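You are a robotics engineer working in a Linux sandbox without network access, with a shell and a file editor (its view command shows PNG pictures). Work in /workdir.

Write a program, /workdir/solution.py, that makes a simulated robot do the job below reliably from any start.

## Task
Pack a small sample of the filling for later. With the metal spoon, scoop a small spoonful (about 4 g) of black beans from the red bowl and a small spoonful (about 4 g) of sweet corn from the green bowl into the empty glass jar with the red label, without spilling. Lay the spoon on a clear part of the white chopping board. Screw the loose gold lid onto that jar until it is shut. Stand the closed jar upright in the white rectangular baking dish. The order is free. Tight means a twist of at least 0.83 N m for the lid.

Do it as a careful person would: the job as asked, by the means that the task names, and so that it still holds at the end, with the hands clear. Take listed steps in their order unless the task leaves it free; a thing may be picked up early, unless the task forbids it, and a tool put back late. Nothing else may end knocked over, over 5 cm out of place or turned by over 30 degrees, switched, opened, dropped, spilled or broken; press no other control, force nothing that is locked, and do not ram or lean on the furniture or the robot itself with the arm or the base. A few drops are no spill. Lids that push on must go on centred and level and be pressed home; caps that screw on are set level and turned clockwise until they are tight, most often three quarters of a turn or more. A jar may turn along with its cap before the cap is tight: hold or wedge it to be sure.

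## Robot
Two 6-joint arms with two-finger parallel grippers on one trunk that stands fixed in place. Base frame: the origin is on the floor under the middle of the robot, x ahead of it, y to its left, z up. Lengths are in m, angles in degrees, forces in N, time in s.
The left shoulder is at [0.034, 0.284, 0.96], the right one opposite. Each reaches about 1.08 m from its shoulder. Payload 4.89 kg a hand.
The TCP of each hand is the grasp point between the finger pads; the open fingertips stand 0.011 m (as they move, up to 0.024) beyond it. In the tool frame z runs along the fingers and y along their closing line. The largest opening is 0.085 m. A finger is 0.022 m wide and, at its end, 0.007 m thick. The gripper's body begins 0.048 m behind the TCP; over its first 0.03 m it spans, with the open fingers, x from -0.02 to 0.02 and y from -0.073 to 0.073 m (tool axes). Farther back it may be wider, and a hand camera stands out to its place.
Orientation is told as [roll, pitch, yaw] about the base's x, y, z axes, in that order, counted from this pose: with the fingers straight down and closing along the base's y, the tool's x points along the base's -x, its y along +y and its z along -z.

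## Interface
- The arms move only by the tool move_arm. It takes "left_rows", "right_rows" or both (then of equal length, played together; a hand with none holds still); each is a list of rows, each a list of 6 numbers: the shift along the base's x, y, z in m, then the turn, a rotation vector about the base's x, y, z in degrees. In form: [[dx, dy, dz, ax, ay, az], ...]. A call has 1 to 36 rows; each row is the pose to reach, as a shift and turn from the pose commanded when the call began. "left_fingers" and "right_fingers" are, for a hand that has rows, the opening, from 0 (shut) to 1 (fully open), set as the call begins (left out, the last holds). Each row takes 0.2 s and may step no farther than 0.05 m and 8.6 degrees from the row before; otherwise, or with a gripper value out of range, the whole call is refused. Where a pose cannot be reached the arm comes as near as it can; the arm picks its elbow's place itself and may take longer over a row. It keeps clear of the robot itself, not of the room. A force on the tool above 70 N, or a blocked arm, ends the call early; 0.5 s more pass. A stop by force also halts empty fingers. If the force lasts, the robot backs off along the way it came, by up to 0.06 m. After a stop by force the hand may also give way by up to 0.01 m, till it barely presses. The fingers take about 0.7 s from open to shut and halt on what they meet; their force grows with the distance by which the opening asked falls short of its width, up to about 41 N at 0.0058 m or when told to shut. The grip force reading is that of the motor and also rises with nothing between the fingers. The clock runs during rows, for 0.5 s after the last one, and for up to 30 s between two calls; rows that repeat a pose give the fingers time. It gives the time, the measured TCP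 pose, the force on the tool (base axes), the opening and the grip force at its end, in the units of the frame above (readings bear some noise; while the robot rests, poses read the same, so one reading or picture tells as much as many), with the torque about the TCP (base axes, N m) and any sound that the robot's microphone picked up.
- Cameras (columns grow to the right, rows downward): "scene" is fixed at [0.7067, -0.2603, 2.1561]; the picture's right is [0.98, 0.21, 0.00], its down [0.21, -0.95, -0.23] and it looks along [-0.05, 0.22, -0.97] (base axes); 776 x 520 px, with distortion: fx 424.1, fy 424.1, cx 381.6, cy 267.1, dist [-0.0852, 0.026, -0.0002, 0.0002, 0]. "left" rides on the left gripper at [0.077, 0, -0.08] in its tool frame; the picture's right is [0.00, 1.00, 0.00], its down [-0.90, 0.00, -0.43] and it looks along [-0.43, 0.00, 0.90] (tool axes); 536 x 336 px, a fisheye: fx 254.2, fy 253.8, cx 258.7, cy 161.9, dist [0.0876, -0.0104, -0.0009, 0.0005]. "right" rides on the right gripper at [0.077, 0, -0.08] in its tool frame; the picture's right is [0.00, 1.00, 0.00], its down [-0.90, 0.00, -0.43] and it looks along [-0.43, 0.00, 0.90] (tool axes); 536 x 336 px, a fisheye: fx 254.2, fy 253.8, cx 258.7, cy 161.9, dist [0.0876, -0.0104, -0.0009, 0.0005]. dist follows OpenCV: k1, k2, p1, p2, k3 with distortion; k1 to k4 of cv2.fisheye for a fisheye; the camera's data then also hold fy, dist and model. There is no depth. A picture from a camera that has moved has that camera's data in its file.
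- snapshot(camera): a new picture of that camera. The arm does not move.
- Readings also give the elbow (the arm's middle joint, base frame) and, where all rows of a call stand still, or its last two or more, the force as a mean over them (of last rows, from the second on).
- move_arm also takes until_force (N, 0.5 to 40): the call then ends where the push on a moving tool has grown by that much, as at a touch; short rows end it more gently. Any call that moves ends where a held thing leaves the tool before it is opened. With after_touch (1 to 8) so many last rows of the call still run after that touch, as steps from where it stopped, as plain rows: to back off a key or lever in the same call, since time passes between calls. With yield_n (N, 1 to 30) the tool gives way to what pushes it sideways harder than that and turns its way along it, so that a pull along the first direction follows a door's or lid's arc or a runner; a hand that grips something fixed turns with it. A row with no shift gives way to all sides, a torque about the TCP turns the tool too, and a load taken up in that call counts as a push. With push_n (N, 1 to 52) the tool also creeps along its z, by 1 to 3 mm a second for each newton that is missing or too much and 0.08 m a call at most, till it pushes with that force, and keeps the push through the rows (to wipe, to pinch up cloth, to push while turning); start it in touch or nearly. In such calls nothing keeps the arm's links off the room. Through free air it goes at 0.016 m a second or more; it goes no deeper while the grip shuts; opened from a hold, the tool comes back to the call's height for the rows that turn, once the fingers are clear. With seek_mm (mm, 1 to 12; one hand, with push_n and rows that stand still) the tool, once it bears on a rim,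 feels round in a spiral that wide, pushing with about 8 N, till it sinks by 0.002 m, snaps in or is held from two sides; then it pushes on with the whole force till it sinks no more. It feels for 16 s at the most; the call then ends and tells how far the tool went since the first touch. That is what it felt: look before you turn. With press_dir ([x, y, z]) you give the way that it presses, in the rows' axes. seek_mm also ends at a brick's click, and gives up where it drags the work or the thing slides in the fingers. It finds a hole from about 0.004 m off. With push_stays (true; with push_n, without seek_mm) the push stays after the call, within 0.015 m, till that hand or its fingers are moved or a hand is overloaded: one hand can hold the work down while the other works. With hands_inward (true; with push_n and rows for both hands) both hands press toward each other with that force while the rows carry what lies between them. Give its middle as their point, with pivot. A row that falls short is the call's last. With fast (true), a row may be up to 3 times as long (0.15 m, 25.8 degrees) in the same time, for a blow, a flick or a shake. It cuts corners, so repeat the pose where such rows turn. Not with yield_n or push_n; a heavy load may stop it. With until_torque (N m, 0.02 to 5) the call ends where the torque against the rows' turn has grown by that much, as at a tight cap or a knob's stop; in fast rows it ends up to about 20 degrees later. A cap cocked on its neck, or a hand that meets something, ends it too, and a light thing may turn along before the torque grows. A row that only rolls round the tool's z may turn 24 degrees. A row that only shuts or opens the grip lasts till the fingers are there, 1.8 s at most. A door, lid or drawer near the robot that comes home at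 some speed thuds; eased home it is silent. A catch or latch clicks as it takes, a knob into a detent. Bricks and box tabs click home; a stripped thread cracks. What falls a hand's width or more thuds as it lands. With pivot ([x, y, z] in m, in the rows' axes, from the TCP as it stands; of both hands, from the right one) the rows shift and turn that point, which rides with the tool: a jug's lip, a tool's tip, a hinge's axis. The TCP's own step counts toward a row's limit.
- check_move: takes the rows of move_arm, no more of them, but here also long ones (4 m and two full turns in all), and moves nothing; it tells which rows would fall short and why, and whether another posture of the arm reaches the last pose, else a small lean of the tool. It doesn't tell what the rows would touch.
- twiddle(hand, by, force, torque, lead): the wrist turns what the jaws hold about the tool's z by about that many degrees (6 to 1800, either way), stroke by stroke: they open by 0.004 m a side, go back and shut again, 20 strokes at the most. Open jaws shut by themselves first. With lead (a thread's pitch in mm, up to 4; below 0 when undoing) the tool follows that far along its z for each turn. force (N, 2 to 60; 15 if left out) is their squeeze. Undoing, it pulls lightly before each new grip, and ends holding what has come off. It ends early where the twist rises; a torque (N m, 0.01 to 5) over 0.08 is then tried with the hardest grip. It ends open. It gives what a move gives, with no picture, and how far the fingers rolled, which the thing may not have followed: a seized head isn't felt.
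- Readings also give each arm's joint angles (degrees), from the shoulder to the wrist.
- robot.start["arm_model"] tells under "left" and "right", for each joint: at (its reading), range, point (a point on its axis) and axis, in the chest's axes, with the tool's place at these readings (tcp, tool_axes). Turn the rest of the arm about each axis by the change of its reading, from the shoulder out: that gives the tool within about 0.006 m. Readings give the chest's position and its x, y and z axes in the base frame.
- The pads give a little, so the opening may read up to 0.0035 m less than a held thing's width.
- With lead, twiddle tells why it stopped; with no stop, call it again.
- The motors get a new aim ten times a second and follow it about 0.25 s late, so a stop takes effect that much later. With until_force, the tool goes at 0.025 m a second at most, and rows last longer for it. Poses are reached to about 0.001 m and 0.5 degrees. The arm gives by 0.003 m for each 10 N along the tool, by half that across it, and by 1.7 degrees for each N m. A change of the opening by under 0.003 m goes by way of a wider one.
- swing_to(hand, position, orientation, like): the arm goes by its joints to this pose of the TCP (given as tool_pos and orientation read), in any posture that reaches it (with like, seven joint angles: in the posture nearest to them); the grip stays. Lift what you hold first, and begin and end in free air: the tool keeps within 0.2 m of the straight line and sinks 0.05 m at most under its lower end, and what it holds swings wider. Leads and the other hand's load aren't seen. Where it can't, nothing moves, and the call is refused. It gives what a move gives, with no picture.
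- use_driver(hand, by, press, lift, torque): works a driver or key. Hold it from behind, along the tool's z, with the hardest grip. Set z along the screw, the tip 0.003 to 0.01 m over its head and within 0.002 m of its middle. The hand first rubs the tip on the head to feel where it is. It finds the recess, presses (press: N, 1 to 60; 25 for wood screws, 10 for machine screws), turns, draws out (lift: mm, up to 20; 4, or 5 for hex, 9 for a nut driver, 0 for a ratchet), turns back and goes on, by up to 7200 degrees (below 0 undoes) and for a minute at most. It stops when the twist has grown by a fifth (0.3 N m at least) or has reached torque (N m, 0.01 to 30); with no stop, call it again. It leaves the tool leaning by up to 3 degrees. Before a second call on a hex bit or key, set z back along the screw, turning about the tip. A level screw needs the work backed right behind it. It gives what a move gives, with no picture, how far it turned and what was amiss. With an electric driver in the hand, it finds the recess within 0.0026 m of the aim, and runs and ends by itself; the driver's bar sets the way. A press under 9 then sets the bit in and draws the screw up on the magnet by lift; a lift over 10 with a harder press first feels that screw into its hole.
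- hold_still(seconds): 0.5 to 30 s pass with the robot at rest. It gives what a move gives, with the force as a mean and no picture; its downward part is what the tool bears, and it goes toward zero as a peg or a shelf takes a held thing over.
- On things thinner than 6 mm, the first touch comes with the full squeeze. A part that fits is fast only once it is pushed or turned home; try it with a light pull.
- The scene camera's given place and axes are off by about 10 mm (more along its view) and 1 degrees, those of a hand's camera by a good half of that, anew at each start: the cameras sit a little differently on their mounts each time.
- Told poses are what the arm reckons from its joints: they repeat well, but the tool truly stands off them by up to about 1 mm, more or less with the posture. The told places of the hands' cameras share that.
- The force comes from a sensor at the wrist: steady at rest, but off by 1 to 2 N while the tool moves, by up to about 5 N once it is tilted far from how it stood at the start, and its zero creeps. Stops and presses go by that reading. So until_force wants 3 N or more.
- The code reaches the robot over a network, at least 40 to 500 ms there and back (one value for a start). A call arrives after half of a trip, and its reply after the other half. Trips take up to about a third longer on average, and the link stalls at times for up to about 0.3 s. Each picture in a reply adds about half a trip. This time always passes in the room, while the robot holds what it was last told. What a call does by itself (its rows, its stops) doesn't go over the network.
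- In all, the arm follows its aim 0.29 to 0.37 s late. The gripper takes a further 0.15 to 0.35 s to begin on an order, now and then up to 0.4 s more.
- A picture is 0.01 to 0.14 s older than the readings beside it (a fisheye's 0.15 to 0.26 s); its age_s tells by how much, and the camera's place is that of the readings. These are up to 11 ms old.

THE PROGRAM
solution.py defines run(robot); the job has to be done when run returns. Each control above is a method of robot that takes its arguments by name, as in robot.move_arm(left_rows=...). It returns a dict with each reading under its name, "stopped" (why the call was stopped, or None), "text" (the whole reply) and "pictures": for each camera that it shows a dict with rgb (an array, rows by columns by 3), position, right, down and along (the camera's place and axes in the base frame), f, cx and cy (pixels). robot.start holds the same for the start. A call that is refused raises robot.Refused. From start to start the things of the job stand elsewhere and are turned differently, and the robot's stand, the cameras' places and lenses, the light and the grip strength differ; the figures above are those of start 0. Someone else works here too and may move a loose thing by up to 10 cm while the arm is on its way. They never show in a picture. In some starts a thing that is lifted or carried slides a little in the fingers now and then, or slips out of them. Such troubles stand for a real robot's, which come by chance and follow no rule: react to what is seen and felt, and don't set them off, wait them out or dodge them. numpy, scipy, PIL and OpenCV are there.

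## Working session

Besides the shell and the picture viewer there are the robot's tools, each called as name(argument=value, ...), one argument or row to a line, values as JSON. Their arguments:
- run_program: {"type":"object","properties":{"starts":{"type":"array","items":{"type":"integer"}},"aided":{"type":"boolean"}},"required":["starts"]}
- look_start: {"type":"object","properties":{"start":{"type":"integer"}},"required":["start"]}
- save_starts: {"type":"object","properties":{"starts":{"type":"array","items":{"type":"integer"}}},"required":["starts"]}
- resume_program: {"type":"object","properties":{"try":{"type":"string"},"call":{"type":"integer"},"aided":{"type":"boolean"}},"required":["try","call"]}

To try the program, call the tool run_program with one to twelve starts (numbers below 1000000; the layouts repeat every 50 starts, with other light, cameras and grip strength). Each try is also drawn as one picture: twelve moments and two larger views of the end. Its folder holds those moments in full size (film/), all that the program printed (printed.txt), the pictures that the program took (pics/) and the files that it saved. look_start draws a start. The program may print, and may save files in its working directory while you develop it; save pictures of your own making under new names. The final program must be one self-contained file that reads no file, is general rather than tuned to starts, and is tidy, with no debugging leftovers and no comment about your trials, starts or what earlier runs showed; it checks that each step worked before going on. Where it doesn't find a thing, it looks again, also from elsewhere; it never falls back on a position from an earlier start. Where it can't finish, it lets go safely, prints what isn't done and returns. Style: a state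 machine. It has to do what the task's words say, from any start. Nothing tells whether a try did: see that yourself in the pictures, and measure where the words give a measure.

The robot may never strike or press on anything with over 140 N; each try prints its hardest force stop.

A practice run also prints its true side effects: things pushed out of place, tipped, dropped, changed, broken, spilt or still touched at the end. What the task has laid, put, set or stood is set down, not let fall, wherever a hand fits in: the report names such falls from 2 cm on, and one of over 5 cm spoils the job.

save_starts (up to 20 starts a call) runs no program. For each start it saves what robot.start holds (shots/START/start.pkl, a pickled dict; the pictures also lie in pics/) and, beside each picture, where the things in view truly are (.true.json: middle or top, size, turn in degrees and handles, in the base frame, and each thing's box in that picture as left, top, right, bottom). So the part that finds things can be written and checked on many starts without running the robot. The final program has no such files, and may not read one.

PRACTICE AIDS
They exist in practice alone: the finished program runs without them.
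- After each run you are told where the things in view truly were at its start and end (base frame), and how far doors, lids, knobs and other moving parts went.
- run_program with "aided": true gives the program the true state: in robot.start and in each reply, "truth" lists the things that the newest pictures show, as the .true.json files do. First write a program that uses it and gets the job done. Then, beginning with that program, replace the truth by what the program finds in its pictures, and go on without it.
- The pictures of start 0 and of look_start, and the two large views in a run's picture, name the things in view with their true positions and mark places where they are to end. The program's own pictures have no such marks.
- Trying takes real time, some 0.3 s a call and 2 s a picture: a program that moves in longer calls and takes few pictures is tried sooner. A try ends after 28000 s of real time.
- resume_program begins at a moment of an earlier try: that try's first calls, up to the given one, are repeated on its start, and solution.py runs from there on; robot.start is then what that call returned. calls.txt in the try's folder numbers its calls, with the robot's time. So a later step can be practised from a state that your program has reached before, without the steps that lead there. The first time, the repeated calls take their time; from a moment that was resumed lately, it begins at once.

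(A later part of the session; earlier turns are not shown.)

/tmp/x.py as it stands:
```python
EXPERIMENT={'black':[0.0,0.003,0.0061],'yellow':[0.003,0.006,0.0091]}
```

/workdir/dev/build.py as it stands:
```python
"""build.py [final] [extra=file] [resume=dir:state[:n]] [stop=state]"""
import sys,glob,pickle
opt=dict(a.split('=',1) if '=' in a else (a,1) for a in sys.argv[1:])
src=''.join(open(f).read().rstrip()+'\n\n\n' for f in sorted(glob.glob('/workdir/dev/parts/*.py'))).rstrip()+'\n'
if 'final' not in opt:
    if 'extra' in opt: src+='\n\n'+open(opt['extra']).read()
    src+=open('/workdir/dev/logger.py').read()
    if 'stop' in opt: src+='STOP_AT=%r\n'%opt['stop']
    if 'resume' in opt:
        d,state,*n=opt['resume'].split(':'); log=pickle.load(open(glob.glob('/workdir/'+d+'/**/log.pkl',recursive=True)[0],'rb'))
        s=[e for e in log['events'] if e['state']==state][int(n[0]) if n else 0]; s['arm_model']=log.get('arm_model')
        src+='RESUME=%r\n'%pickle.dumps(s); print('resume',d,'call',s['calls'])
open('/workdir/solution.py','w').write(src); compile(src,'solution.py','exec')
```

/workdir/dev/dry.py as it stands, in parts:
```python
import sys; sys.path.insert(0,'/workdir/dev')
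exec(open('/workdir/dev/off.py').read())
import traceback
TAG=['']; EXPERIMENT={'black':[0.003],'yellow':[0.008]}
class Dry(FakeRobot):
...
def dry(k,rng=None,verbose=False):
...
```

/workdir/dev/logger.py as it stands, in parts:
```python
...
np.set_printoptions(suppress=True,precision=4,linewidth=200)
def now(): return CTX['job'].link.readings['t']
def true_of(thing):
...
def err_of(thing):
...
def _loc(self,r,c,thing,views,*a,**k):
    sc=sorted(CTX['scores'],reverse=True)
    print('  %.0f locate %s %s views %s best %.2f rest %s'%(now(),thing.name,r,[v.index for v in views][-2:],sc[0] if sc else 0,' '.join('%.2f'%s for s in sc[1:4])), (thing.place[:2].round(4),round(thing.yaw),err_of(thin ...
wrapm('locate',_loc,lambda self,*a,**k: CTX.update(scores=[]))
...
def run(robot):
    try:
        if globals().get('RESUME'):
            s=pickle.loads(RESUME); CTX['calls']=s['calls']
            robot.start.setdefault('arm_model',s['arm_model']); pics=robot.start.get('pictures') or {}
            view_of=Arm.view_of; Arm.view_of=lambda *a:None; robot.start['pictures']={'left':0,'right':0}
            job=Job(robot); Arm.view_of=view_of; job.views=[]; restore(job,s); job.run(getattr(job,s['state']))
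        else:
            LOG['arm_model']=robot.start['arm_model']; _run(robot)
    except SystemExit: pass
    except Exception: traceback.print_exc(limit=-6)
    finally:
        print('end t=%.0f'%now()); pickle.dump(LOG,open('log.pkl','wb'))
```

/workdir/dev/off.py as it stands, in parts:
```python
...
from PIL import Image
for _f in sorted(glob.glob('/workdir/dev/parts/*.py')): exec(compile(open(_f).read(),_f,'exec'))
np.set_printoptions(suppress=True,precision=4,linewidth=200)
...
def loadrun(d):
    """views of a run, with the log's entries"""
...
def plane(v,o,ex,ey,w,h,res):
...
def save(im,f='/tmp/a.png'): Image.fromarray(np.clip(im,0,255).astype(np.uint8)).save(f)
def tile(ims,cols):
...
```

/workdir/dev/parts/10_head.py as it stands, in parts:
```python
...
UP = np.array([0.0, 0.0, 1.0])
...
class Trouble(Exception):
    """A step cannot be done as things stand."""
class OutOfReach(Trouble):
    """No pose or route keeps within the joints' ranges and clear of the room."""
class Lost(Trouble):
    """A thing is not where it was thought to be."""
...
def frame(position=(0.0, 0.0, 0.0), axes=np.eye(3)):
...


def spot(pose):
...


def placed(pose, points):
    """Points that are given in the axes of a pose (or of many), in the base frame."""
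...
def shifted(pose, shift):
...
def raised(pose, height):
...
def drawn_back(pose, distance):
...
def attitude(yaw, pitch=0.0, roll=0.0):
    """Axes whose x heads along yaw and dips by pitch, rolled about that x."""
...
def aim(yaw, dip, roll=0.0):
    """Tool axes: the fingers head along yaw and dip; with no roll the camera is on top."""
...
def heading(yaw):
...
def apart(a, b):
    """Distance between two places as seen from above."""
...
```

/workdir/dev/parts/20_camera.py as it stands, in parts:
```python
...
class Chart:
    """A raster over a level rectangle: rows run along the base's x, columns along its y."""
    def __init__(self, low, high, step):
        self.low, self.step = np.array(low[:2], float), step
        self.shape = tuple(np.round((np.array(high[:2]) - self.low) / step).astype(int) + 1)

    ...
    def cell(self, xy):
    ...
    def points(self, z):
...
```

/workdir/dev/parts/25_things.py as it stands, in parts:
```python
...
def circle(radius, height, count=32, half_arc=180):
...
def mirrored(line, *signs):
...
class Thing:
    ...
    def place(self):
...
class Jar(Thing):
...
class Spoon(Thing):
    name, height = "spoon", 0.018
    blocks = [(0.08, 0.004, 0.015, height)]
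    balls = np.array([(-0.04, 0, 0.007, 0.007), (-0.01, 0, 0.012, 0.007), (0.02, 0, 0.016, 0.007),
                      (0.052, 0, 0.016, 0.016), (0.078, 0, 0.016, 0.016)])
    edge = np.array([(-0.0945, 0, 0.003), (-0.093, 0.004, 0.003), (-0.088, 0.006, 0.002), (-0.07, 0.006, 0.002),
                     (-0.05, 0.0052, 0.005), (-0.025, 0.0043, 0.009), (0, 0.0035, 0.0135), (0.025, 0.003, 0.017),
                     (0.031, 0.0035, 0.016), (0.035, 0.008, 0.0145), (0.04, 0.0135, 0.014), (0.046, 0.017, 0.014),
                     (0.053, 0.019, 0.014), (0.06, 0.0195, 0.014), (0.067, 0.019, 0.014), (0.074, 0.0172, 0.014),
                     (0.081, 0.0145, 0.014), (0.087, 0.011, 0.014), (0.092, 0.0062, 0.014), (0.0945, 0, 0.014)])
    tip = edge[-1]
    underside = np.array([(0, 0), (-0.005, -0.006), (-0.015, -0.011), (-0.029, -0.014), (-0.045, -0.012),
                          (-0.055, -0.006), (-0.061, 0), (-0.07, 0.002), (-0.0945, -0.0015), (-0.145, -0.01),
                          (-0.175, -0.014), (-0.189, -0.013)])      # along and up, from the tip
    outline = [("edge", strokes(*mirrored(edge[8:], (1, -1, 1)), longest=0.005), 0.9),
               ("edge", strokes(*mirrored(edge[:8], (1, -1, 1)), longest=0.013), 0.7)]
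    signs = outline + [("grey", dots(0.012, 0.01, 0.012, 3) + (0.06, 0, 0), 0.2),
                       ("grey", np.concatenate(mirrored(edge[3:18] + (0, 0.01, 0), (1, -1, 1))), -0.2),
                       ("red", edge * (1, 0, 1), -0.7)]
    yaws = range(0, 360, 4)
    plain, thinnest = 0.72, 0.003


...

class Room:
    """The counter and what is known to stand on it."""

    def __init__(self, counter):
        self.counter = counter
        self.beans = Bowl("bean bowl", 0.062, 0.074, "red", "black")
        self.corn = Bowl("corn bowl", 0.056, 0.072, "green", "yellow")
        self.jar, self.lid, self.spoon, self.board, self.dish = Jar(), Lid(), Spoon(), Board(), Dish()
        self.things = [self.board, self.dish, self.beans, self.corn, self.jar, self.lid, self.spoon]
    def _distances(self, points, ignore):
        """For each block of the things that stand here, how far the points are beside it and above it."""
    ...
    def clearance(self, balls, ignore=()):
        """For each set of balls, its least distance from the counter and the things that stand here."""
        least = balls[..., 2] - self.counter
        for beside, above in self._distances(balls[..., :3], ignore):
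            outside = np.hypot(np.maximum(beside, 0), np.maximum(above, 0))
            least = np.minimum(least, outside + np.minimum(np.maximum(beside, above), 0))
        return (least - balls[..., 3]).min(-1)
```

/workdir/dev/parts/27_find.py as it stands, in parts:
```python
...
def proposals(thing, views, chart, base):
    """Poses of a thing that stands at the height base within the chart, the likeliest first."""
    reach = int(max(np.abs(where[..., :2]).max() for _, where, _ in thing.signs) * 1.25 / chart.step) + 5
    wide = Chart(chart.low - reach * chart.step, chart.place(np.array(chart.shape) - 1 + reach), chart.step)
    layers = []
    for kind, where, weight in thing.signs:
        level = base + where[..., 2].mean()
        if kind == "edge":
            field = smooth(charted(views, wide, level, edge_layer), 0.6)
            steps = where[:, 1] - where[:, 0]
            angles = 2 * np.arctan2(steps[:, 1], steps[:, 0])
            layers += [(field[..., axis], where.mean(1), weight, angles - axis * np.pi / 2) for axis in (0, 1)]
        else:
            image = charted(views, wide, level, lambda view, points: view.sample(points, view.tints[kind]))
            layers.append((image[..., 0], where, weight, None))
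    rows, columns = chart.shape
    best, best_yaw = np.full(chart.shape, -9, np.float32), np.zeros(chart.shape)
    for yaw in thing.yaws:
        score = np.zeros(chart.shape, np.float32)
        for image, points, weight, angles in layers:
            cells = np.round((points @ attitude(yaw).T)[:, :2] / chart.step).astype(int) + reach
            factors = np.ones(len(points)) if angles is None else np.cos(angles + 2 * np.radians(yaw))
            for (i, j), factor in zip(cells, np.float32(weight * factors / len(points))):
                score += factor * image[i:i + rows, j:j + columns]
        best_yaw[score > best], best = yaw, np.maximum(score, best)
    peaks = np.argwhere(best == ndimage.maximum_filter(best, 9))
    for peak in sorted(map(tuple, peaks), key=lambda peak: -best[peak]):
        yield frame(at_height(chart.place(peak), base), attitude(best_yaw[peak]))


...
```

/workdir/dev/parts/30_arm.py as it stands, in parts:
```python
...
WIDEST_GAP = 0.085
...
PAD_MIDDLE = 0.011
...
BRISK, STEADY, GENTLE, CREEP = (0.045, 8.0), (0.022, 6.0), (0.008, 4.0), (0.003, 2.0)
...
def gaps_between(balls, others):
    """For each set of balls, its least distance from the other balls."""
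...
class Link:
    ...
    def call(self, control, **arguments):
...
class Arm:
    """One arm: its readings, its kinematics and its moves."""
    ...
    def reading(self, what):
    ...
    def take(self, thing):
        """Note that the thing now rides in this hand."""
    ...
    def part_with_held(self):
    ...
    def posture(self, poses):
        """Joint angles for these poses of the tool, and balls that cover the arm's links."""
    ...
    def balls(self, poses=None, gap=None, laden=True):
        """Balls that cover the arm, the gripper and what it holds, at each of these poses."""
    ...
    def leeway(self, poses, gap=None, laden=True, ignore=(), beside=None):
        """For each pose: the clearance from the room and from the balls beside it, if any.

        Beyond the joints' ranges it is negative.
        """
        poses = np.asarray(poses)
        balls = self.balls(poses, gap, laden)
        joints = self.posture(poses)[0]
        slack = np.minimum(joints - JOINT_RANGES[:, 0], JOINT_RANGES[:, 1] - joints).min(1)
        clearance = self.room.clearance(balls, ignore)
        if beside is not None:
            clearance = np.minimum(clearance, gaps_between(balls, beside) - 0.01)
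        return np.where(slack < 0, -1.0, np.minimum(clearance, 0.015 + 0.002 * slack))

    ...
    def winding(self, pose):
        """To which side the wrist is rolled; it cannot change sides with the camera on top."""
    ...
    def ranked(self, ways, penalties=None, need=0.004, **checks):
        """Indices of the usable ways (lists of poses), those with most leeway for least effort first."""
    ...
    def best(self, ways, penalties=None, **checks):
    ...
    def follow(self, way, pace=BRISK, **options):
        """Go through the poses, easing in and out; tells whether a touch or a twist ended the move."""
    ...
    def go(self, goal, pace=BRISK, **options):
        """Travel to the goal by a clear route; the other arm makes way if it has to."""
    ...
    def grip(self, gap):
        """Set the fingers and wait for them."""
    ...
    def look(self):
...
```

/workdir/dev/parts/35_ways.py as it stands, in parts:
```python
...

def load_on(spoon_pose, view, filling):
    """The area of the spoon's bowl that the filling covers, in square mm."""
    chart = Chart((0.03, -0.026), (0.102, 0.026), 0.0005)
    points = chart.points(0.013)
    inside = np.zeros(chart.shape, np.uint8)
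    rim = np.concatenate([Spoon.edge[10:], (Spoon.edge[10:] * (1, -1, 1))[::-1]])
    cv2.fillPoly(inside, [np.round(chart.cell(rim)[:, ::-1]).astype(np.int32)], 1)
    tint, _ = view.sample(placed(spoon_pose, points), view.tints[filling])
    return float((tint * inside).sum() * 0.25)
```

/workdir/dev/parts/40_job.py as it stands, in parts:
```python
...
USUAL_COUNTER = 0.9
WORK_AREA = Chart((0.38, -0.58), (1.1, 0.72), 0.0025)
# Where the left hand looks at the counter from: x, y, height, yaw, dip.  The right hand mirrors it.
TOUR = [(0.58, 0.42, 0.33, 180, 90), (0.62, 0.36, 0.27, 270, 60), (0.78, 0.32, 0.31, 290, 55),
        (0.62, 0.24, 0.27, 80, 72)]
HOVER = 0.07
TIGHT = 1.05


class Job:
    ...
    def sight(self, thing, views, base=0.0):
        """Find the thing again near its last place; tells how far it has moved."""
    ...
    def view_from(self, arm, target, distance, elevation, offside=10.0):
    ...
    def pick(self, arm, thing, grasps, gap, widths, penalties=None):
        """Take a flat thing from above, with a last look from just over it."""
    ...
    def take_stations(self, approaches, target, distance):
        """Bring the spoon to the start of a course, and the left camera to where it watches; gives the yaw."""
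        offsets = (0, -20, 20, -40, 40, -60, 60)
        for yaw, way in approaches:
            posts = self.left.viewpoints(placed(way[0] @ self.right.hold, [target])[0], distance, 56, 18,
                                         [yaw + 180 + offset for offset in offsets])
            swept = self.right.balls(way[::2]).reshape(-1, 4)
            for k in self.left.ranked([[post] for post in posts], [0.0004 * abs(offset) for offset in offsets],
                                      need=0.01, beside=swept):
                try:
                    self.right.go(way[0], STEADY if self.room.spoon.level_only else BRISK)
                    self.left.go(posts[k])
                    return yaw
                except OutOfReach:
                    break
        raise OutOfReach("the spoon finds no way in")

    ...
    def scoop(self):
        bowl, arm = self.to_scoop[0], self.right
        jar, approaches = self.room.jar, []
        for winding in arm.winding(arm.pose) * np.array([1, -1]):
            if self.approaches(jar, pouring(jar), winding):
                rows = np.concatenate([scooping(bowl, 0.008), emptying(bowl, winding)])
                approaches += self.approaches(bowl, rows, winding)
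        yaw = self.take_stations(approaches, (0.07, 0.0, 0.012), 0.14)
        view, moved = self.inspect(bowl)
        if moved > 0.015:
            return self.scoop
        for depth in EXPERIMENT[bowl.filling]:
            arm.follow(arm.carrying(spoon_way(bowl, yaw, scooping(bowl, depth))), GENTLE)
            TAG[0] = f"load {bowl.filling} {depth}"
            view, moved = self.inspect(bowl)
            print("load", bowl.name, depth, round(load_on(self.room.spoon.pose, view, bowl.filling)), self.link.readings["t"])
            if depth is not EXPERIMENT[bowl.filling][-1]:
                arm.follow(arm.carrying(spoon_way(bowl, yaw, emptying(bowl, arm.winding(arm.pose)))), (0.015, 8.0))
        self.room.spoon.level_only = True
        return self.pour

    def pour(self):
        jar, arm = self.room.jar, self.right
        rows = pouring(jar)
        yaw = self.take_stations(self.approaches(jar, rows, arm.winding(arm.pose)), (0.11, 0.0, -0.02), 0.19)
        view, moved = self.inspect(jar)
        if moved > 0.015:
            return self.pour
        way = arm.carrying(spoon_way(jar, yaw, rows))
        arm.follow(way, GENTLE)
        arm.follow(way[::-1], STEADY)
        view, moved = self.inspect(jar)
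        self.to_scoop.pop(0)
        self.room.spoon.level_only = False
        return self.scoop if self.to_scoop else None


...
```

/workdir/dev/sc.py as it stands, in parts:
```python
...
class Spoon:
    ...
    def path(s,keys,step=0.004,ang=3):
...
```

```bash
cd /workdir; for s in 50 51; do grep -n "" runs/014_start$s/printed.txt | head -28 | cut -c1-210 | sed 's/array//' | cut -d: -f2-; done
cat > dev/loads.py <<'EOF'
import sys; sys.path.insert(0,'/workdir/dev')
exec(open('/workdir/dev/off.py').read())
ims=[]
for d in sys.argv[1:]:
    vs,log=loadrun(d)
    for v in vs:
        if v.hand=='left' and v.tag.startswith('load'):
            P=v.log['spoon']; im=plane(v,placed(P,[(0.066,0,0.013)])[0],P[:3,1],P[:3,0],240,320,0.00025)
            for e in np.concatenate(mirrored(Spoon.edge[8:],(1,-1,1))): cv2.circle(im,(int(e[1]/0.00025+120),int((e[0]-0.066)/0.00025+160)),1,(0,255,255),-1)
            cv2.putText(im,'%s %d'%(v.tag.split()[2],load_on(P,v,v.tag.split()[1])),(2,14),0,0.5,(0,255,0),1); ims.append(im)
save(tile(ims,6))
EOF
python3 dev/loads.py runs/014_start50 runs/014_start51
```

```text
== survey t=0 call=0
  calibrated from 0.9000 to 0.9100 1588 [-5.7  2.7 -4.8  3.8  0.6  6. ] [  2.    5.  -10.6   7.6  -6.4  -6.9]
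  35 locate board True views [8, 9] best 1.10 rest 0.77 0.70 0.67 (([ 0.9606, -0.2507]), 92, 'err [ 0.6 19.3]')
  35 locate dish True views [8, 9] best 1.07 rest 0.50 0.45 0.44 (([0.9393, 0.1666]), 78, 'err [-1.7 -2.4]')
  35 locate bean bowl True views [8, 9] best 1.26 rest 0.46 0.44 0.42 (([0.5828, 0.1508]), 0, 'err [ 0.8 -2.2]')
  35 locate corn bowl True views [8, 9] best 1.34 rest 0.55 0.53 0.51 (([ 0.6678, -0.173 ]), 0, 'err [ 0.7 -2. ]')
  35 locate jar True views [8, 9] best 0.76 rest 0.39 0.36 0.29 (([0.5668, 0.0225]), 0, 'err [ 0.8 -1.5]')
  35 locate lid True views [8, 9] best 0.99 rest 0.38 0.33 0.25 (([ 0.6   , -0.3045]), 0, 'err [ 0.  -4.5]')
  35 locate spoon True views [8, 9] best 0.89 rest 0.68 0.58 0.57 (([0.5284, 0.4186]), 85, 'err [ 0.4 -2.4]')
== feel_counter t=35 call=16
  54 stop [move_arm] stopped in row 11 (left hand): the force on the tool changed by as muc L [0.637  0.2973 0.9332] [-0.4  0.6  0.4] R [ 0.6197 -0.2395  1.17  ] [0.4 0.5 0.1]
  63 stop [move_arm] stopped in row 10 (right hand): the force on the tool changed by as mu L [0.637  0.2971 1.0396] [-0.5  0.1 -1. ] R [ 0.6671 -0.3025  0.9337] [-0.2  0.5  0.6]
  calibrated from 0.9092 to 0.9092 1773 [-5.6  2.9 -4.1  3.2  1.   5.5] [ 1.6  4.6 -9.7  8.2 -7.1 -6.4]
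== pick_spoon t=65 call=26
  71 locate spoon True views [12] best 1.12 rest 1.12 0.53 0.51 (([0.5287, 0.4198]), 85, 'err [ 0.7 -1.2]')
== pass_spoon t=80 call=32
  91 refit 1.02 views [13, 14] shift [ 1.4 -1.1 -0.6] turn [0.  0.5 0.5] err [ 1.1  0.4 -2.4]
== scoop t=100 call=40
  109 refit 0.83 views [15, 16] shift [-0.4  0.8 -0.5] turn [-0.  -1.8  0.5] err [ 0.2 -1.1 -2.1]
  109 locate bean bowl True views [15, 16] best 1.15 rest 1.15 0.34 0.21 (([0.582 , 0.1515]), 0, 'err [ 0.  -1.5]')
  120 refit 0.83 views [17, 18] shift [-0.1  0.   0.5] turn [0.  1.1 0. ] err [-0.2 -0.4 -1. ]
  120 locate bean bowl True views [17, 18] best 1.13 rest 1.13 0.21 0.19 (([0.5812, 0.1513]), 0, 'err [-0.8 -1.7]')
load bean bowl 0.0 181 120.2
  138 refit 0.82 views [19, 20] shift [-0.  -0.   0.5] turn [-0.  -0.7 -0. ] err [-0.2 -0.7 -1.1]
  138 locate bean bowl True views [19, 20] best 1.14 rest 1.14 0.18 0.18 (([0.5822, 0.1513]), 0, 'err [ 0.2 -1.7]')
load bean bowl 0.003 237 137.6
  155 refit 0.98 views [21, 22] shift [0.  0.4 0. ] turn [-0.   0.7  0. ] err [-0.2 -0.8 -0.9]
  155 locate bean bowl True views [21, 22] best 1.18 rest 1.18 0.30 0.19 (([0.5815, 0.1505]), 0, 'err [-0.5 -2.5]')
== survey t=0 call=0
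  calibrated from 0.9000 to 0.9096 2057 [-0.4 -3.6 -8.3 13.5 -5.7 -4.4] [-0.7  3.7  1.2 16.8 -2.5 -0.9]
  36 locate board True views [8, 9] best 1.15 rest 0.80 0.67 0.65 (([ 0.9602, -0.25  ]), 92, 'err [ 0.2 20. ]')
  36 locate dish True views [8, 9] best 1.08 rest 0.43 0.43 0.41 (([0.9697, 0.2332]), 39, 'err [-0.3  0.2]')
  36 locate bean bowl True views [8, 9] best 1.27 rest 0.40 0.39 0.37 (([0.6725, 0.132 ]), 0, 'err [0.5 0. ]')
  36 locate corn bowl True views [8, 9] best 1.35 rest 0.58 0.56 0.52 (([ 0.7088, -0.2345]), 0, 'err [ 0.8 -0.5]')
  36 locate jar True views [8, 9] best 0.93 rest 0.38 0.28 0.27 (([ 0.665 , -0.0235]), 0, 'err [1.  0.5]')
  36 locate lid True views [8, 9] best 0.97 rest 0.35 0.32 0.26 (([ 0.5988, -0.3027]), 0, 'err [-1.2 -2.7]')
  36 locate spoon True views [8, 9] best 0.97 rest 0.65 0.57 0.57 (([0.6331, 0.4483]), -125, 'err [ 0.1 -0.7]')
== feel_counter t=36 call=16
  56 stop [move_arm] stopped in row 10 (left hand): the force on the tool changed by as muc L [0.6373 0.2968 0.9341] [-0.1  0.2  1.1] R [ 0.6202 -0.2398  1.1706] [ 0.2  0.3 -0.1]
  65 stop [move_arm] stopped in row 10 (right hand): the force on the tool changed by as mu L [0.6368 0.2969 1.0397] [-0.2  0.   0.2] R [ 0.6671 -0.3334  0.9341] [-0.2  0.4  1.4]
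  calibrated from 0.9101 to 0.9101 2278 [-0.6 -4.  -8.9 14.4 -6.2 -4.2] [-0.8  3.6  0.6 17.  -2.5 -1.2]
== pick_spoon t=66 call=26
  76 locate spoon True views [12] best 0.94 rest 0.94 0.49 0.47 (([0.6324, 0.4484]), -125, 'err [-0.6 -0.6]')
== pass_spoon t=85 call=32
  99 refit 0.98 views [13, 14] shift [ 0.8 -0.8 -2. ] turn [-0.  -1.3 -0.2] err [ 1.4  0.6 -2.5]
== scoop t=107 call=40
  118 refit 0.81 views [15, 16] shift [ 0.  -0.3 -1. ] turn [-0.  -0.3  0.3] err [ 1.7 -0.1 -3. ]
  118 locate bean bowl True views [15, 16] best 1.18 rest 1.18 0.30 0.20 (([0.6728, 0.1323]), 0, 'err [0.8 0.3]')
  129 refit 0.86 views [17, 18] shift [0.5 0.4 0.5] turn [ 0.   0.3 -0.2] err [ 1.2  0.3 -2.1]
  129 locate bean bowl True views [17, 18] best 1.15 rest 1.15 0.31 0.30 (([0.6732, 0.1328]), 0, 'err [1.2 0.8]')
load bean bowl 0.0 116 128.9
  146 refit 0.83 views [19, 20] shift [-2.  -0.7  0. ] turn [0.  1.1 0.3] err [ 1.9  1.2 -1.9]
  146 locate bean bowl True views [19, 20] best 1.14 rest 1.14 0.30 0.28 (([0.6732, 0.132 ]), 0, 'err [1.2 0. ]')
load bean bowl 0.003 53 146.5
  164 refit 0.87 views [21, 22] shift [ 0.5  0.8 -0. ] turn [ 0. -0. -0.] err [ 2.4  1.  -2.2]
  164 locate bean bowl True views [21, 22] best 1.20 rest 1.20 0.31 0.28 (([0.6728, 0.1328]), 0, 'err [0.8 0.8]')
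```

View /tmp/a.png

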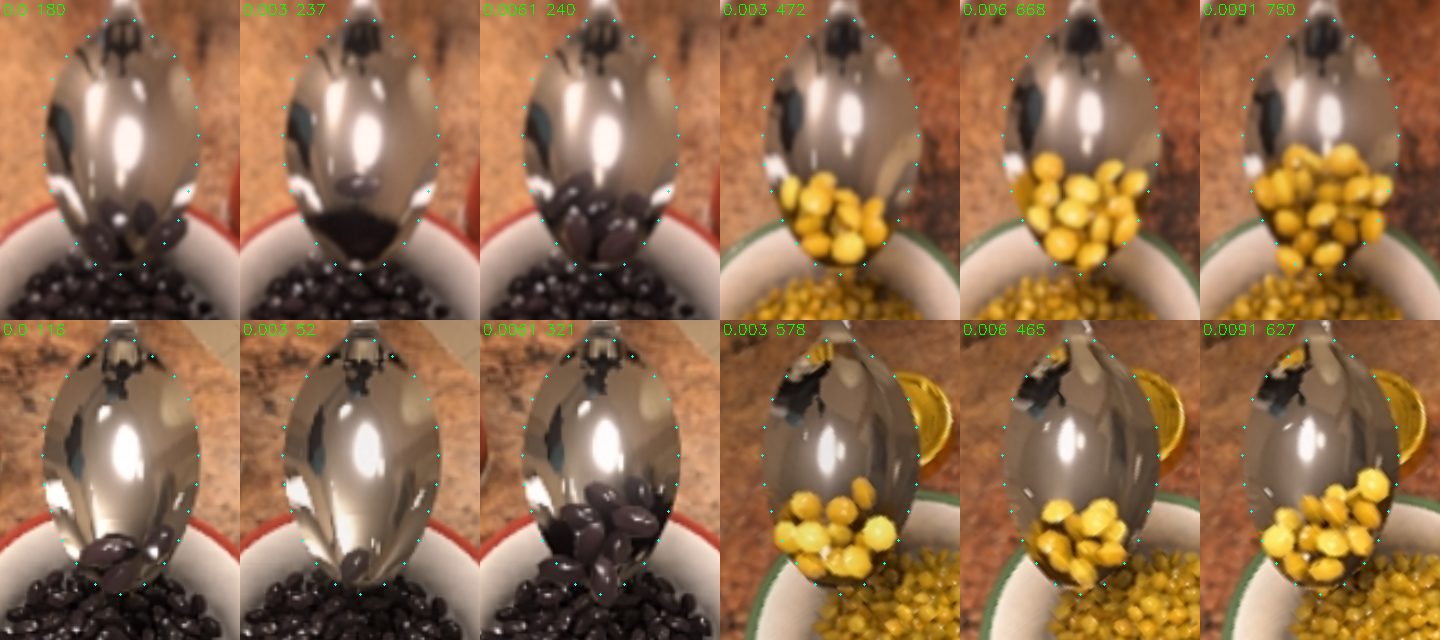

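```bash
cd /workdir; python3 - <<'EOF'
s=open('dev/parts/25_things.py').read()
s=s.replace('''        least = balls[..., 2] - self.counter
        for beside, above in self._distances(balls[..., :3], ignore):
''','''        x, y, least = balls[..., 0], balls[..., 1], balls[..., 2] - self.counter
        (_, right), (back, left) = WORK_AREA.low, WORK_AREA.high
        unseen = np.minimum(np.minimum(left - y, y - right), back - x), least - CLUTTER
        for beside, above in [unseen, *self._distances(balls[..., :3], ignore)]:
''')
s=s.replace('''class Room:''','''WORK_AREA = Chart((0.38, -0.58), (1.13, 0.8), 0.0025)
CLUTTER = 0.13          # beyond the work area, things are taken to stand this high


class Room:''')
s=s.replace('''    tip = edge[-1]
''','''    tip = edge[-1]
    hub = np.array([0.064, 0.0, 0.038])     # the centre about which its bowl rocks
''')
open('dev/parts/25_things.py','w').write(s)
s=open('dev/parts/20_camera.py').read()
s=s.replace('''        self.low, self.step = np.array(low[:2], float), step
        self.shape = tuple(np.round((np.array(high[:2]) - self.low) / step).astype(int) + 1)''','''        self.low, self.high, self.step = np.array(low[:2], float), np.array(high[:2], float), step
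        self.shape = tuple(np.round((self.high - self.low) / step).astype(int) + 1)''')
open('dev/parts/20_camera.py','w').write(s)
s=open('dev/parts/27_find.py').read()
s=s.replace("chart.place(np.array(chart.shape) - 1 + reach)","chart.high + reach * chart.step")
open('dev/parts/27_find.py','w').write(s)

s=open('dev/parts/35_ways.py').read()
s=s.replace('''def load_on(''','''def clear_places(board, view):
    """Poses in which the spoon lies on bare board, each with its distance from all else."""
    chart = Chart((-0.16, -0.136), (0.16, 0.136), 0.002)
    rgb, seen = view.sample(placed(board.pose, chart.points(board.height)))
    bare = seen & (rgb[..., 2] > 0.6 * np.median(rgb[seen][:, 2]))
    free = chart.step * ndimage.distance_transform_edt(np.pad(bare, 1))[1:-1, 1:-1]
    outline = np.concatenate(mirrored(Spoon.edge, (1, -1, 1)))
    for x, y, yaw in itertools.product(np.arange(-0.12, 0.121, 0.015), np.arange(-0.1, 0.101, 0.0125), range(0, 360, 15)):
        pose = frame((x, y, board.height), attitude(yaw))
        margin = ndimage.map_coordinates(free, chart.cell(placed(pose, outline)).T, order=0).min()
        if margin > 0.008:
            yield board.pose @ pose, margin


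def laying(hold, rest, pitch):
    """The tool's way to lay the spoon: its bowl is set down first, then the handle turns down between the pads."""
    rocked = [rest @ frame(Spoon.hub, attitude(0, angle)) @ frame(-Spoon.hub) @ np.linalg.inv(hold) @ frame(PAD_MIDDLE * UP)
              for angle in np.linspace(pitch, 7, 4)]
    way = [drawn_back(frame(spot(pads), rocked[0][:3, :3]), PAD_MIDDLE) for pads in rocked]
    return [raised(way[0], 0.05), *way]


def load_on(''')
open('dev/parts/35_ways.py','w').write(s)

s=open('dev/parts/40_job.py').read()
s=s.replace("WORK_AREA = Chart((0.38, -0.58), (1.1, 0.72), 0.0025)\n","")
s=s.replace("offsets = (0, -20, 20, -40, 40, -60, 60)","offsets = (0, -20, 20, -40, 40, -60, 60, -80, 80)")
s=s.replace("need=0.01, beside=swept","need=0.003, beside=swept")
s=s.replace('''        return self.scoop if self.to_scoop else None
''','''        TAG[0] = "in jar"
        self.right.follow([shifted(arm.pose, 0.03 * UP - 0.1 * heading(yaw))])
        self.view_from(self.left, jar.place + jar.height * UP, 0.13, 90, 22)
        return self.scoop if self.to_scoop else self.lay_spoon

    def lay_spoon(self):
        board, spoon, arm = self.room.board, self.room.spoon, self.right
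        view = self.view_from(self.left, board.place, 0.4, 55, -5)
        self.sight(board, [view])
        self.left.rest()
        places = sorted(clear_places(board, view), key=lambda place: apart(spot(place[0]), arm.base) - 10 * place[1])
        options = [(rest, margin, pitch) for rest, margin in places[:150] for pitch in (14, 22, 30)]
        ways = [laying(arm.hold, rest, pitch) for rest, _, pitch in options]
        penalties = [0.0003 * pitch - min(margin, 0.03) for _, margin, pitch in options]
        order = arm.ranked([way[:2] + [raised(way[-1], 0.02)] for way in ways], penalties, laden=False, gap=0.04, need=0.015)
        if not order:
            raise OutOfReach("no clear part of the board is within reach")
        way, rest = ways[order[0]], options[order[0]][0]
        arm.go(way[0])
        arm.follow([raised(way[1], 0.008)], STEADY)
        arm.follow(way[1:], (0.005, 4.0), until_force=8)
        arm.part_with_held()
        spoon.rest = rest
        arm.grip(0.04)
        arm.follow([raised(arm.pose, 0.06)], STEADY, gap=WIDEST_GAP)
        self.sight(spoon, [self.view_from(arm, spoon.place, 0.25, 60, 0)], board.height)
        return self.hold_jar

    def side_grips(self, dip, rolls):
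        """Ways in which a hand closes in on the jar's side."""
        grips = [drawn_back(frame(self.room.jar.place + (0.082 + 0.0003 * dip) * UP, aim(yaw, dip, roll)), 0.00022 * dip)
                 for yaw in range(-180, 180, 10) for roll in rolls]
        return [[drawn_back(grip, 0.075), drawn_back(grip, 0.035), grip] for grip in grips]

    def seize_jar(self, arm, way):
        """Grip the jar by this way, after a last look with both cameras; tells whether it was still there."""
        jar, before = self.room.jar, self.room.jar.place
        arm.go(way[0], gap=WIDEST_GAP)
        arm.anchored = True
        views = [self.view_from(arm.partner, jar.place + 0.11 * UP, 0.27, 55, 0), arm.look()]
        arm.anchored = False
        if self.sight(jar, views) > 0.012:
            return False
        arm.follow([shifted(pose, jar.place - before) for pose in way], (0.012, 4.0))
        arm.grip(0.0)
        if not 0.069 < arm.gap < 0.08:
            raise Lost(jar, "is not between the fingers")
        self.sight(jar, [arm.partner.look(), arm.look()])
        arm.take(jar)
        return True

    def lid_grasps(self, yaws=(180, 135, 225, 90, 270)):
        return [frame(self.room.lid.place + LID_GRIP * UP, aim(yaw, 90)) for yaw in yaws]

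    def over_jar(self, yaw, height):
        """The tool's pose that holds the lid's lower edge that high over the jar's rim."""
        return frame(self.room.jar.place + (Jar.height + LID_GRIP + height) * UP, aim(yaw, 90))

    def hold_jar(self):
        """Share the work out between the hands, and let one hold the jar still."""
        jar, lid = self.room.jar, self.room.lid
        for capper in (self.right, self.left):
            holder = capper.partner
            turning = [self.over_jar(yaw, -0.01) for yaw in range(60, 301, 30)]
            fetching = [[raised(grasp, HOVER), raised(grasp, 0.006)] for grasp in self.lid_grasps()]
            fetching = [fetching[k] for k in capper.ranked(fetching, ignore=(lid,), need=0.003)]
            if not (fetching and capper.ranked([turning + [self.over_jar(300, 0.03)]], ignore=(jar,), need=0.02)):
                continue
            swept = capper.balls(turning + fetching[0]).reshape(-1, 4)
            ways = self.side_grips(20, (180,))
            for k in holder.ranked(ways, ignore=(jar,), beside=swept, gap=WIDEST_GAP, need=0.003):
                if not self.seize_jar(holder, ways[k]):
                    return self.hold_jar
                self.holder, self.capper, holder.anchored = holder, capper, True
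                return self.pick_lid
        raise OutOfReach("the hands cannot reach the jar and the lid together")

    def pick_lid(self):
        self.pick(self.capper, self.room.lid, self.lid_grasps, WIDEST_GAP, (0.055, 0.066))
        TAG[0] = "lid in hand"
        self.capper.look()
        return self.set_lid

    def set_lid(self):
        """Set the lid level on the neck and turn it on by hand until the thread has it."""
        arm = self.capper
        arm.go(self.over_jar(270, 0.03), STEADY)
        arm.look(), self.holder.look()
        arm.follow([self.over_jar(270, 0.006)], GENTLE)
        arm.follow([self.over_jar(270, -0.015)], CREEP, until_force=5)
        print("lid at", self.lid_depth(), arm.reading("force"))
        print(self.link.call("move_arm", **{arm.name + "_rows": [[0] * 6]}, push_n=8, seek_mm=4)["text"][:400])
        print("lid at", self.lid_depth(), arm.reading("force"), spot(arm.pose) - self.room.jar.place)
        for _ in range(3):
            arm.follow([arm.pose @ frame(axes=attitude(60))], (0.01, 8.0), push_n=6, until_torque=TIGHT)
            print("lid at", self.lid_depth(), arm.reading("force"), arm.reading("ft_torque"))
        return self.tighten

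    def lid_depth(self):
        """How far the held lid has come down over the jar's rim."""
        return self.over_jar(0, 0.0)[2, 3] - self.capper.pose[2, 3]

    def tighten(self):
        arm = self.capper
        arm.part_with_held()
        self.room.lid.rest = None
        reply = self.link.call("twiddle", hand=arm.name, by=720, force=40, torque=TIGHT, lead=3)
        print(reply["text"][:300], "lid at", self.lid_depth())
        arm.follow([raised(arm.pose, 0.05)], STEADY, gap=WIDEST_GAP)
        arm.rest()
        self.holder.part_with_held()
        self.holder.grip(WIDEST_GAP)
        self.holder.follow([drawn_back(self.holder.pose, 0.075)], STEADY)
        return self.grip_jar

    def into_dish(self, arm, hold):
        """Ways that lower the jar, held like this, to the floor of the dish; each with a penalty."""
        dish = self.room.dish
        places = placed(dish.pose, [(x, y, dish.floor) for x in (0, -0.04, 0.04) for y in (0, -0.02, 0.02)])
        feet = [frame(place, attitude(yaw)) for place in places for yaw in range(0, 360, 10)]
        return ([[raised(foot, height) @ np.linalg.inv(hold) for height in (dish.height + 0.02, 0.0)] for foot in feet],
                [0.2 * apart(spot(foot), dish.place) for foot in feet])

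    def grip_jar(self):
        """Take the jar so that the hand will clear the dish's rim."""
        jar = self.room.jar
        for arm, dip in itertools.product((self.holder, self.capper), (35, 27)):
            ways = self.side_grips(dip, (180, 0))
            for k in arm.ranked(ways, ignore=(jar,), gap=WIDEST_GAP, need=0.008)[:4]:
                lowering, _ = self.into_dish(arm, np.linalg.inv(ways[k][-1]) @ jar.pose)
                if any(arm.winding(lowering[j][0]) == arm.winding(ways[k][-1]) or ways[k][-1][2, 0] < 0
                       for j in arm.ranked(lowering, ignore=(jar, self.room.dish), need=0.02)):
                    return self.carry_jar if self.seize_jar(arm, ways[k]) else self.grip_jar
        raise OutOfReach("no hand can bring the jar to the dish")

    def carry_jar(self):
        jar, dish = self.room.jar, self.room.dish
        arm = jar.carrier
        self.sight(dish, [self.view_from(arm.partner, dish.place, 0.45, 55, -5)])
        arm.partner.rest()
        arm.follow([raised(arm.pose, 0.015)], GENTLE)
        above, down = arm.best(*self.into_dish(arm, arm.hold), laden=False)
        arm.go(above, STEADY)
        TAG[0] = "over dish"
        arm.look()
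        arm.follow([raised(down, 0.02)], GENTLE)
        if not arm.follow([raised(down, -0.008)], CREEP, until_force=4):
            raise Trouble("the jar finds no floor in the dish")
        arm.part_with_held()
        arm.grip(WIDEST_GAP)
        arm.follow([drawn_back(arm.pose, 0.09)], STEADY)
        self.sight(jar, [self.view_from(arm, jar.place + 0.1 * UP, 0.3, 50, 0)], dish.floor)
        arm.rest()
        return None
''')
s=s.replace("HOVER = 0.07\n","HOVER = 0.07\nLID_GRIP = 0.0225\n")
s=s.replace('''self.link.readings["t"])\n''','''arm.reading("ft_torque"), arm.reading("force"))\n''')
open('dev/parts/40_job.py','w').write(s)
s=open('dev/logger.py').read()
s=s.replace("def now():","_LOGF=open('log.txt','w'); say=print\ndef print(*a,**k): say(*a,**k,file=_LOGF,flush=True)\ndef now():")
s=s.replace("(thing.place[:2].round(4),round(thing.yaw),err_of(thing)) if r else ''","'%s %d %s'%(thing.place[:2].round(4),round(thing.yaw),err_of(thing)) if r else ''")
s=s.replace("except Exception: traceback.print_exc(limit=-6)","except Exception: print(traceback.format_exc(limit=-6)); say(traceback.format_exc(limit=-1)[-300:])")
open('dev/logger.py','w').write(s)
EOF
cat > dev/dry_stubs.py <<'EOF'
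class _V:
    def sample(s,points):
        rgb=np.full(points.shape,200.0); rgb[(np.abs(points[...,0]-0.965)<0.05)&(np.abs(points[...,1]+0.27)<0.095)]=0; rgb[points[...,1]>-0.105]=0
        return rgb,np.ones(points.shape[:2],bool)
Arm.look=lambda self:_V()
Dry.twiddle=lambda s,**a: dict(s.r,text='the twist at the wrist rose to the torque asked for',stopped='the twist at the wrist rose to the torque asked for')
_mv=Dry.move_arm
Dry.move_arm=lambda s,**a: dict(_mv(s,**a),text='')
_print=print
def print(*a,**k):
    if isinstance(a[0],int): _print(*a,**k)
EOF
(python3 dev/dry.py 0 1 2 3 4 5 6 7 8 9 > /tmp/o1 2>&1 &  python3 dev/dry.py 10 11 12 13 14 15 16 17 18 19 > /tmp/o2 2>&1; wait); cat /tmp/o1 /tmp/o2 | cut -d'|' -f1,5-
```

```text
0 survey 116 | scoop 82 | pour 67 | scoop 58 | pour 91 | FAIL lay_spoon: the right hand finds no clear route
1 survey 116 | scoop 81 | pour 65 | scoop 58 | pour 79 | lay_spoon 68 | FAIL hold_jar: the hands cannot reach the jar and the lid together
2 survey 117 | scoop 84 | pour 76 | scoop 58 | pour 89 | lay_spoon 65 | FAIL hold_jar: the hands cannot reach the jar and the lid together
3 survey 118 | scoop 84 | pour 67 | scoop 62 | pour 80 | lay_spoon 66 | FAIL hold_jar: the hands cannot reach the jar and the lid together
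4 survey 117 | scoop 93 | pour 68 | scoop 59 | pour 78 | lay_spoon 61 | FAIL hold_jar: the hands cannot reach the jar and the lid together
5 survey 117 | scoop 79 | pour 76 | scoop 59 | pour 94 | lay_spoon 57 | FAIL hold_jar: the hands cannot reach the jar and the lid together
6 survey 115 | scoop 76 | pour 67 | scoop 62 | pour 76 | lay_spoon 69 | FAIL hold_jar: the hands cannot reach the jar and the lid together
7 survey 114 | scoop 82 | pour 78 | FAIL scoop: the spoon finds no way in
8 survey 113 | scoop 119 | pour 91 | scoop 86 | pour 70 | lay_spoon 72 | FAIL hold_jar: the hands cannot reach the jar and the lid together
9 survey 116 | scoop 83 | pour 65 | FAIL scoop: the spoon finds no way in
10 survey 113 | scoop 82 | pour 70 | scoop 60 | pour 84 | lay_spoon 71 | FAIL hold_jar: the hands cannot reach the jar and the lid together
11 survey 115 | scoop 75 | pour 67 | scoop 60 | pour 93 | lay_spoon 65 | FAIL hold_jar: the hands cannot reach the jar and the lid together
12 survey 116 | scoop 89 | pour 76 | scoop 59 | pour 91 | lay_spoon 61 | FAIL hold_jar: the hands cannot reach the jar and the lid together
13 survey 120 | scoop 84 | pour 68 | scoop 69 | pour 76 | lay_spoon 70 | FAIL hold_jar: the hands cannot reach the jar and the lid together
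14 survey 112 | scoop 75 | pour 78 | scoop 58 | pour 115 | lay_spoon 70 | FAIL hold_jar: the hands cannot reach the jar and the lid together
15 survey 117 | scoop 81 | pour 70 | scoop 57 | pour 88 | lay_spoon 63 | FAIL hold_jar: the hands cannot reach the jar and the lid together
16 survey 115 | scoop 83 | pour 78 | scoop 59 | pour 81 | lay_spoon 62 | FAIL hold_jar: the hands cannot reach the jar and the lid together
17 survey 117 | scoop 80 | pour 74 | scoop 59 | pour 63 | lay_spoon 65 | FAIL hold_jar: the hands cannot reach the jar and the lid together
18 survey 117 | scoop 78 | pour 74 | scoop 57 | pour 91 | lay_spoon 64 | FAIL hold_jar: the hands cannot reach the jar and the lid together
19 survey 118 | scoop 81 | pour 65 | scoop 58 | pour 158 | lay_spoon 64 | FAIL hold_jar: the hands cannot reach the jar and the lid together
```

```bash
cd /workdir; cat > /tmp/t13.py <<'EOF'
exec(open('/workdir/dev/dry.py').read().split("if __name__")[0]); P=_print
job=dry(3); R=job.right; L=job.left; jar=job.room.jar; lid=job.room.lid
turning=[job.over_jar(yaw,-0.01) for yaw in range(60,301,30)]
P(R.leeway(turning,ignore=(jar,)), R.posture(np.array(turning))[0][:,5].round())
P([R.leeway([raised(g,HOVER),raised(g,0.006)],ignore=(lid,)) for g in job.lid_grasps()])
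ways=job.side_grips(20,(180,))
sw=R.balls(turning).reshape(-1,4)
for k,w in enumerate(ways):
    a=L.leeway(w,ignore=(jar,),gap=0.085).min()
    if a>-0.5: P(k*10-180,round(a,3),L.leeway(w,ignore=(jar,),gap=0.085,beside=sw).min().round(3), gaps_between(L.balls(w[-1:],0.075),R.balls(turning,0.069).reshape(-1,4)).round(3))
for k in (0,7,9):
    job=dry(k); R=job.right; L=job.left; P(spot(R.pose),spot(L.pose),R.leeway([R.pose]),R.leeway([R.pose],beside=L.balls()[0]),R.posture(R.pose[None])[0].round(),L.leeway([L.pose]))
EOF
python3 /tmp/t13.py
```

```text
3 survey 118 | feel_coun 66 | pick_spoo 68 | pass_spoo 98 | scoop 84 | pour 67 | scoop 62 | pour 80 | lay_spoon 66 | FAIL hold_jar: the hands cannot reach the jar and the lid together
[0.0579 0.1103 0.1103 0.0978 0.0917 0.0929 0.1018 0.1103 0.1103] [152. 122.  92.  62.  32.   2. -28. -58. -88.]
[array([0.0693, 0.0165]), array([0.047 , 0.0165]), array([0.0805, 0.0165]), array([0.0602, 0.0165]), array([0.0602, 0.0165])]
-150 0.021 -0.012 [0.005]
-140 0.018 -0.011 [0.006]
-130 0.017 -0.011 [0.006]
-120 0.011 -0.012 [0.005]
-110 -0.011 -0.011 [0.006]
-100 -0.032 -0.032 [0.006]
-90 -0.05 -0.05 [0.005]
-80 -0.05 -0.05 [0.006]
-70 -0.05 -0.05 [0.006]
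-60 -0.031 -0.031 [0.005]
-50 -0.01 -0.011 [0.006]
-40 0.012 -0.011 [0.006]
-30 0.017 -0.012 [0.005]
-20 0.018 -0.011 [0.006]
-10 0.02 -0.011 [0.006]
0 0.022 -0.012 [0.005]
10 0.024 -0.011 [0.006]
20 0.024 -0.011 [0.006]
30 0.024 -0.012 [0.005]
40 0.024 -0.011 [0.006]
50 0.024 -0.011 [0.006]
60 0.024 -0.046 [-0.034]
70 0.024 -0.072 [-0.062]
80 0.024 -0.065 [-0.055]
0 survey 116 | feel_coun 66 | pick_spoo 32 | pass_spoo 65 | scoop 82 | pour 67 | scoop 58 | pour 91 | FAIL lay_spoon: the right hand finds no clear route
[ 0.763  -0.2108  1.1623] [0.39   0.4801 1.24  ] [-1.] [-1.] [[-6. 63.  0.  9. 52. 24.]] [0.1012]
7 survey 114 | feel_coun 66 | pick_spoo 42 | pass_spoo 63 | scoop 82 | pour 78 | FAIL scoop: the spoon finds no way in
[ 0.537  -0.4965  1.1623] [ 0.537  -0.1486  1.095 ] [0.0901] [0.0901] [[-45.  12.  81.  40.  52.  25.]] [0.0278]
9 survey 116 | feel_coun 66 | pick_spoo 55 | pass_spoo 82 | scoop 83 | pour 65 | FAIL scoop: the spoon finds no way in
[ 0.704  -0.1388  1.1623] [0.4777 0.1253 1.095 ] [-1.] [-1.] [[-1. 60.  2. 11. 48. 28.]] [0.0278]
```

```bash
cd /workdir; python3 - <<'EOF'
s=open('dev/parts/30_arm.py').read()
s=s.replace("return np.where(slack < 0, -1.0, np.minimum(clearance, 0.015 + 0.002 * slack))","return np.minimum(clearance, 0.01 + np.minimum(0.002 * slack, 0.015 * slack))")
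s=s.replace('''        Beyond the joints' ranges it is negative.''','''        Near the end of a joint's range it shrinks, and beyond that it is negative.''')
open('dev/parts/30_arm.py','w').write(s)
s=open('dev/parts/40_job.py').read()
s=s.replace('''        self.right.follow([shifted(arm.pose, 0.03 * UP - 0.1 * heading(yaw))])
''','')
s=s.replace("swept = capper.balls(turning + fetching[0]).reshape(-1, 4)","swept = capper.balls(turning + fetching[0], gap=0.069).reshape(-1, 4) - (0, 0, 0, 0.012)")
open('dev/parts/40_job.py','w').write(s)
EOF
(python3 dev/dry.py 0 1 2 3 4 5 6 7 8 9 > /tmp/o1 2>&1 &  python3 dev/dry.py 10 11 12 13 14 15 16 17 18 19 > /tmp/o2 2>&1; wait); cat /tmp/o1 /tmp/o2 | cut -d'|' -f1,5-
```

```text
0 survey 116 | scoop 82 | pour 62 | scoop 60 | pour 88 | lay_spoon 67 | hold_jar 47 | pick_lid 31 | set_lid 74 | tighten 28 | grip_jar 31 | carry_jar 114
1 survey 116 | scoop 81 | pour 60 | scoop 58 | pour 74 | lay_spoon 68 | hold_jar 40 | pick_lid 37 | set_lid 69 | tighten 28 | grip_jar 32 | carry_jar 118
2 survey 117 | scoop 84 | pour 71 | scoop 59 | pour 84 | lay_spoon 65 | hold_jar 39 | pick_lid 31 | set_lid 80 | tighten 28 | grip_jar 32 | carry_jar 106
3 survey 118 | scoop 84 | pour 62 | scoop 62 | pour 75 | lay_spoon 66 | hold_jar 39 | pick_lid 32 | set_lid 74 | tighten 28 | grip_jar 32 | carry_jar 116
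4 survey 117 | scoop 93 | pour 63 | scoop 60 | pour 73 | lay_spoon 61 | hold_jar 39 | pick_lid 39 | set_lid 71 | tighten 28 | grip_jar 30 | carry_jar 106
5 survey 117 | scoop 79 | pour 71 | scoop 60 | pour 89 | lay_spoon 59 | hold_jar 38 | pick_lid 32 | set_lid 87 | tighten 29 | grip_jar 30 | carry_jar 106
6 survey 115 | scoop 76 | pour 62 | scoop 62 | pour 67 | lay_spoon 69 | hold_jar 43 | pick_lid 33 | set_lid 80 | tighten 30 | grip_jar 32 | carry_jar 120
7 survey 114 | scoop 82 | pour 73 | FAIL scoop: the spoon finds no way in
8 survey 113 | scoop 119 | pour 86 | scoop 84 | pour 66 | lay_spoon 74 | hold_jar 60 | pick_lid 35 | set_lid 60 | tighten 24 | grip_jar 25 | carry_jar 122
9 survey 116 | scoop 83 | pour 60 | scoop 61 | pour 81 | lay_spoon 91 | hold_jar 48 | pick_lid 32 | set_lid 74 | tighten 28 | grip_jar 32 | carry_jar 116
10 survey 113 | scoop 82 | pour 65 | scoop 61 | pour 78 | lay_spoon 71 | FAIL hold_jar: the hands cannot reach the jar and the lid together
11 survey 115 | scoop 75 | pour 62 | scoop 61 | pour 88 | lay_spoon 65 | hold_jar 40 | pick_lid 32 | set_lid 74 | tighten 28 | grip_jar 31 | carry_jar 111
12 survey 116 | scoop 89 | pour 71 | scoop 58 | pour 73 | lay_spoon 63 | hold_jar 45 | pick_lid 32 | set_lid 74 | tighten 28 | grip_jar 30 | carry_jar 108
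13 survey 120 | scoop 84 | pour 63 | scoop 69 | pour 71 | lay_spoon 73 | hold_jar 41 | pick_lid 32 | set_lid 80 | tighten 28 | grip_jar 32 | carry_jar 111
14 survey 112 | scoop 75 | pour 73 | scoop 58 | pour 110 | lay_spoon 68 | hold_jar 42 | pick_lid 42 | set_lid 62 | tighten 26 | grip_jar 26 | carry_jar 120
15 survey 117 | scoop 81 | pour 65 | scoop 59 | pour 86 | lay_spoon 63 | hold_jar 46 | pick_lid 31 | set_lid 80 | tighten 28 | grip_jar 30 | carry_jar 118
16 survey 115 | scoop 83 | pour 73 | scoop 60 | pour 76 | lay_spoon 67 | hold_jar 41 | pick_lid 32 | set_lid 80 | tighten 28 | grip_jar 28 | carry_jar 108
17 survey 117 | scoop 80 | pour 69 | scoop 62 | pour 58 | lay_spoon 64 | hold_jar 55 | pick_lid 31 | set_lid 85 | tighten 24 | grip_jar 22 | carry_jar 158
18 survey 117 | scoop 78 | pour 69 | scoop 61 | pour 91 | lay_spoon 59 | hold_jar 39 | pick_lid 31 | set_lid 80 | tighten 28 | grip_jar 30 | carry_jar 107
19 survey 118 | scoop 81 | pour 60 | scoop 59 | pour 153 | lay_spoon 66 | FAIL hold_jar: the hands cannot reach the jar and the lid together
```

```bash
cd /workdir; echo "EXPERIMENT={'black':[0.004,0.006,0.007,0.00601],'yellow':[0.005,0.0061]}" > /tmp/x.py
python3 dev/build.py extra=/tmp/x.py
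```

```text
(no output)
```

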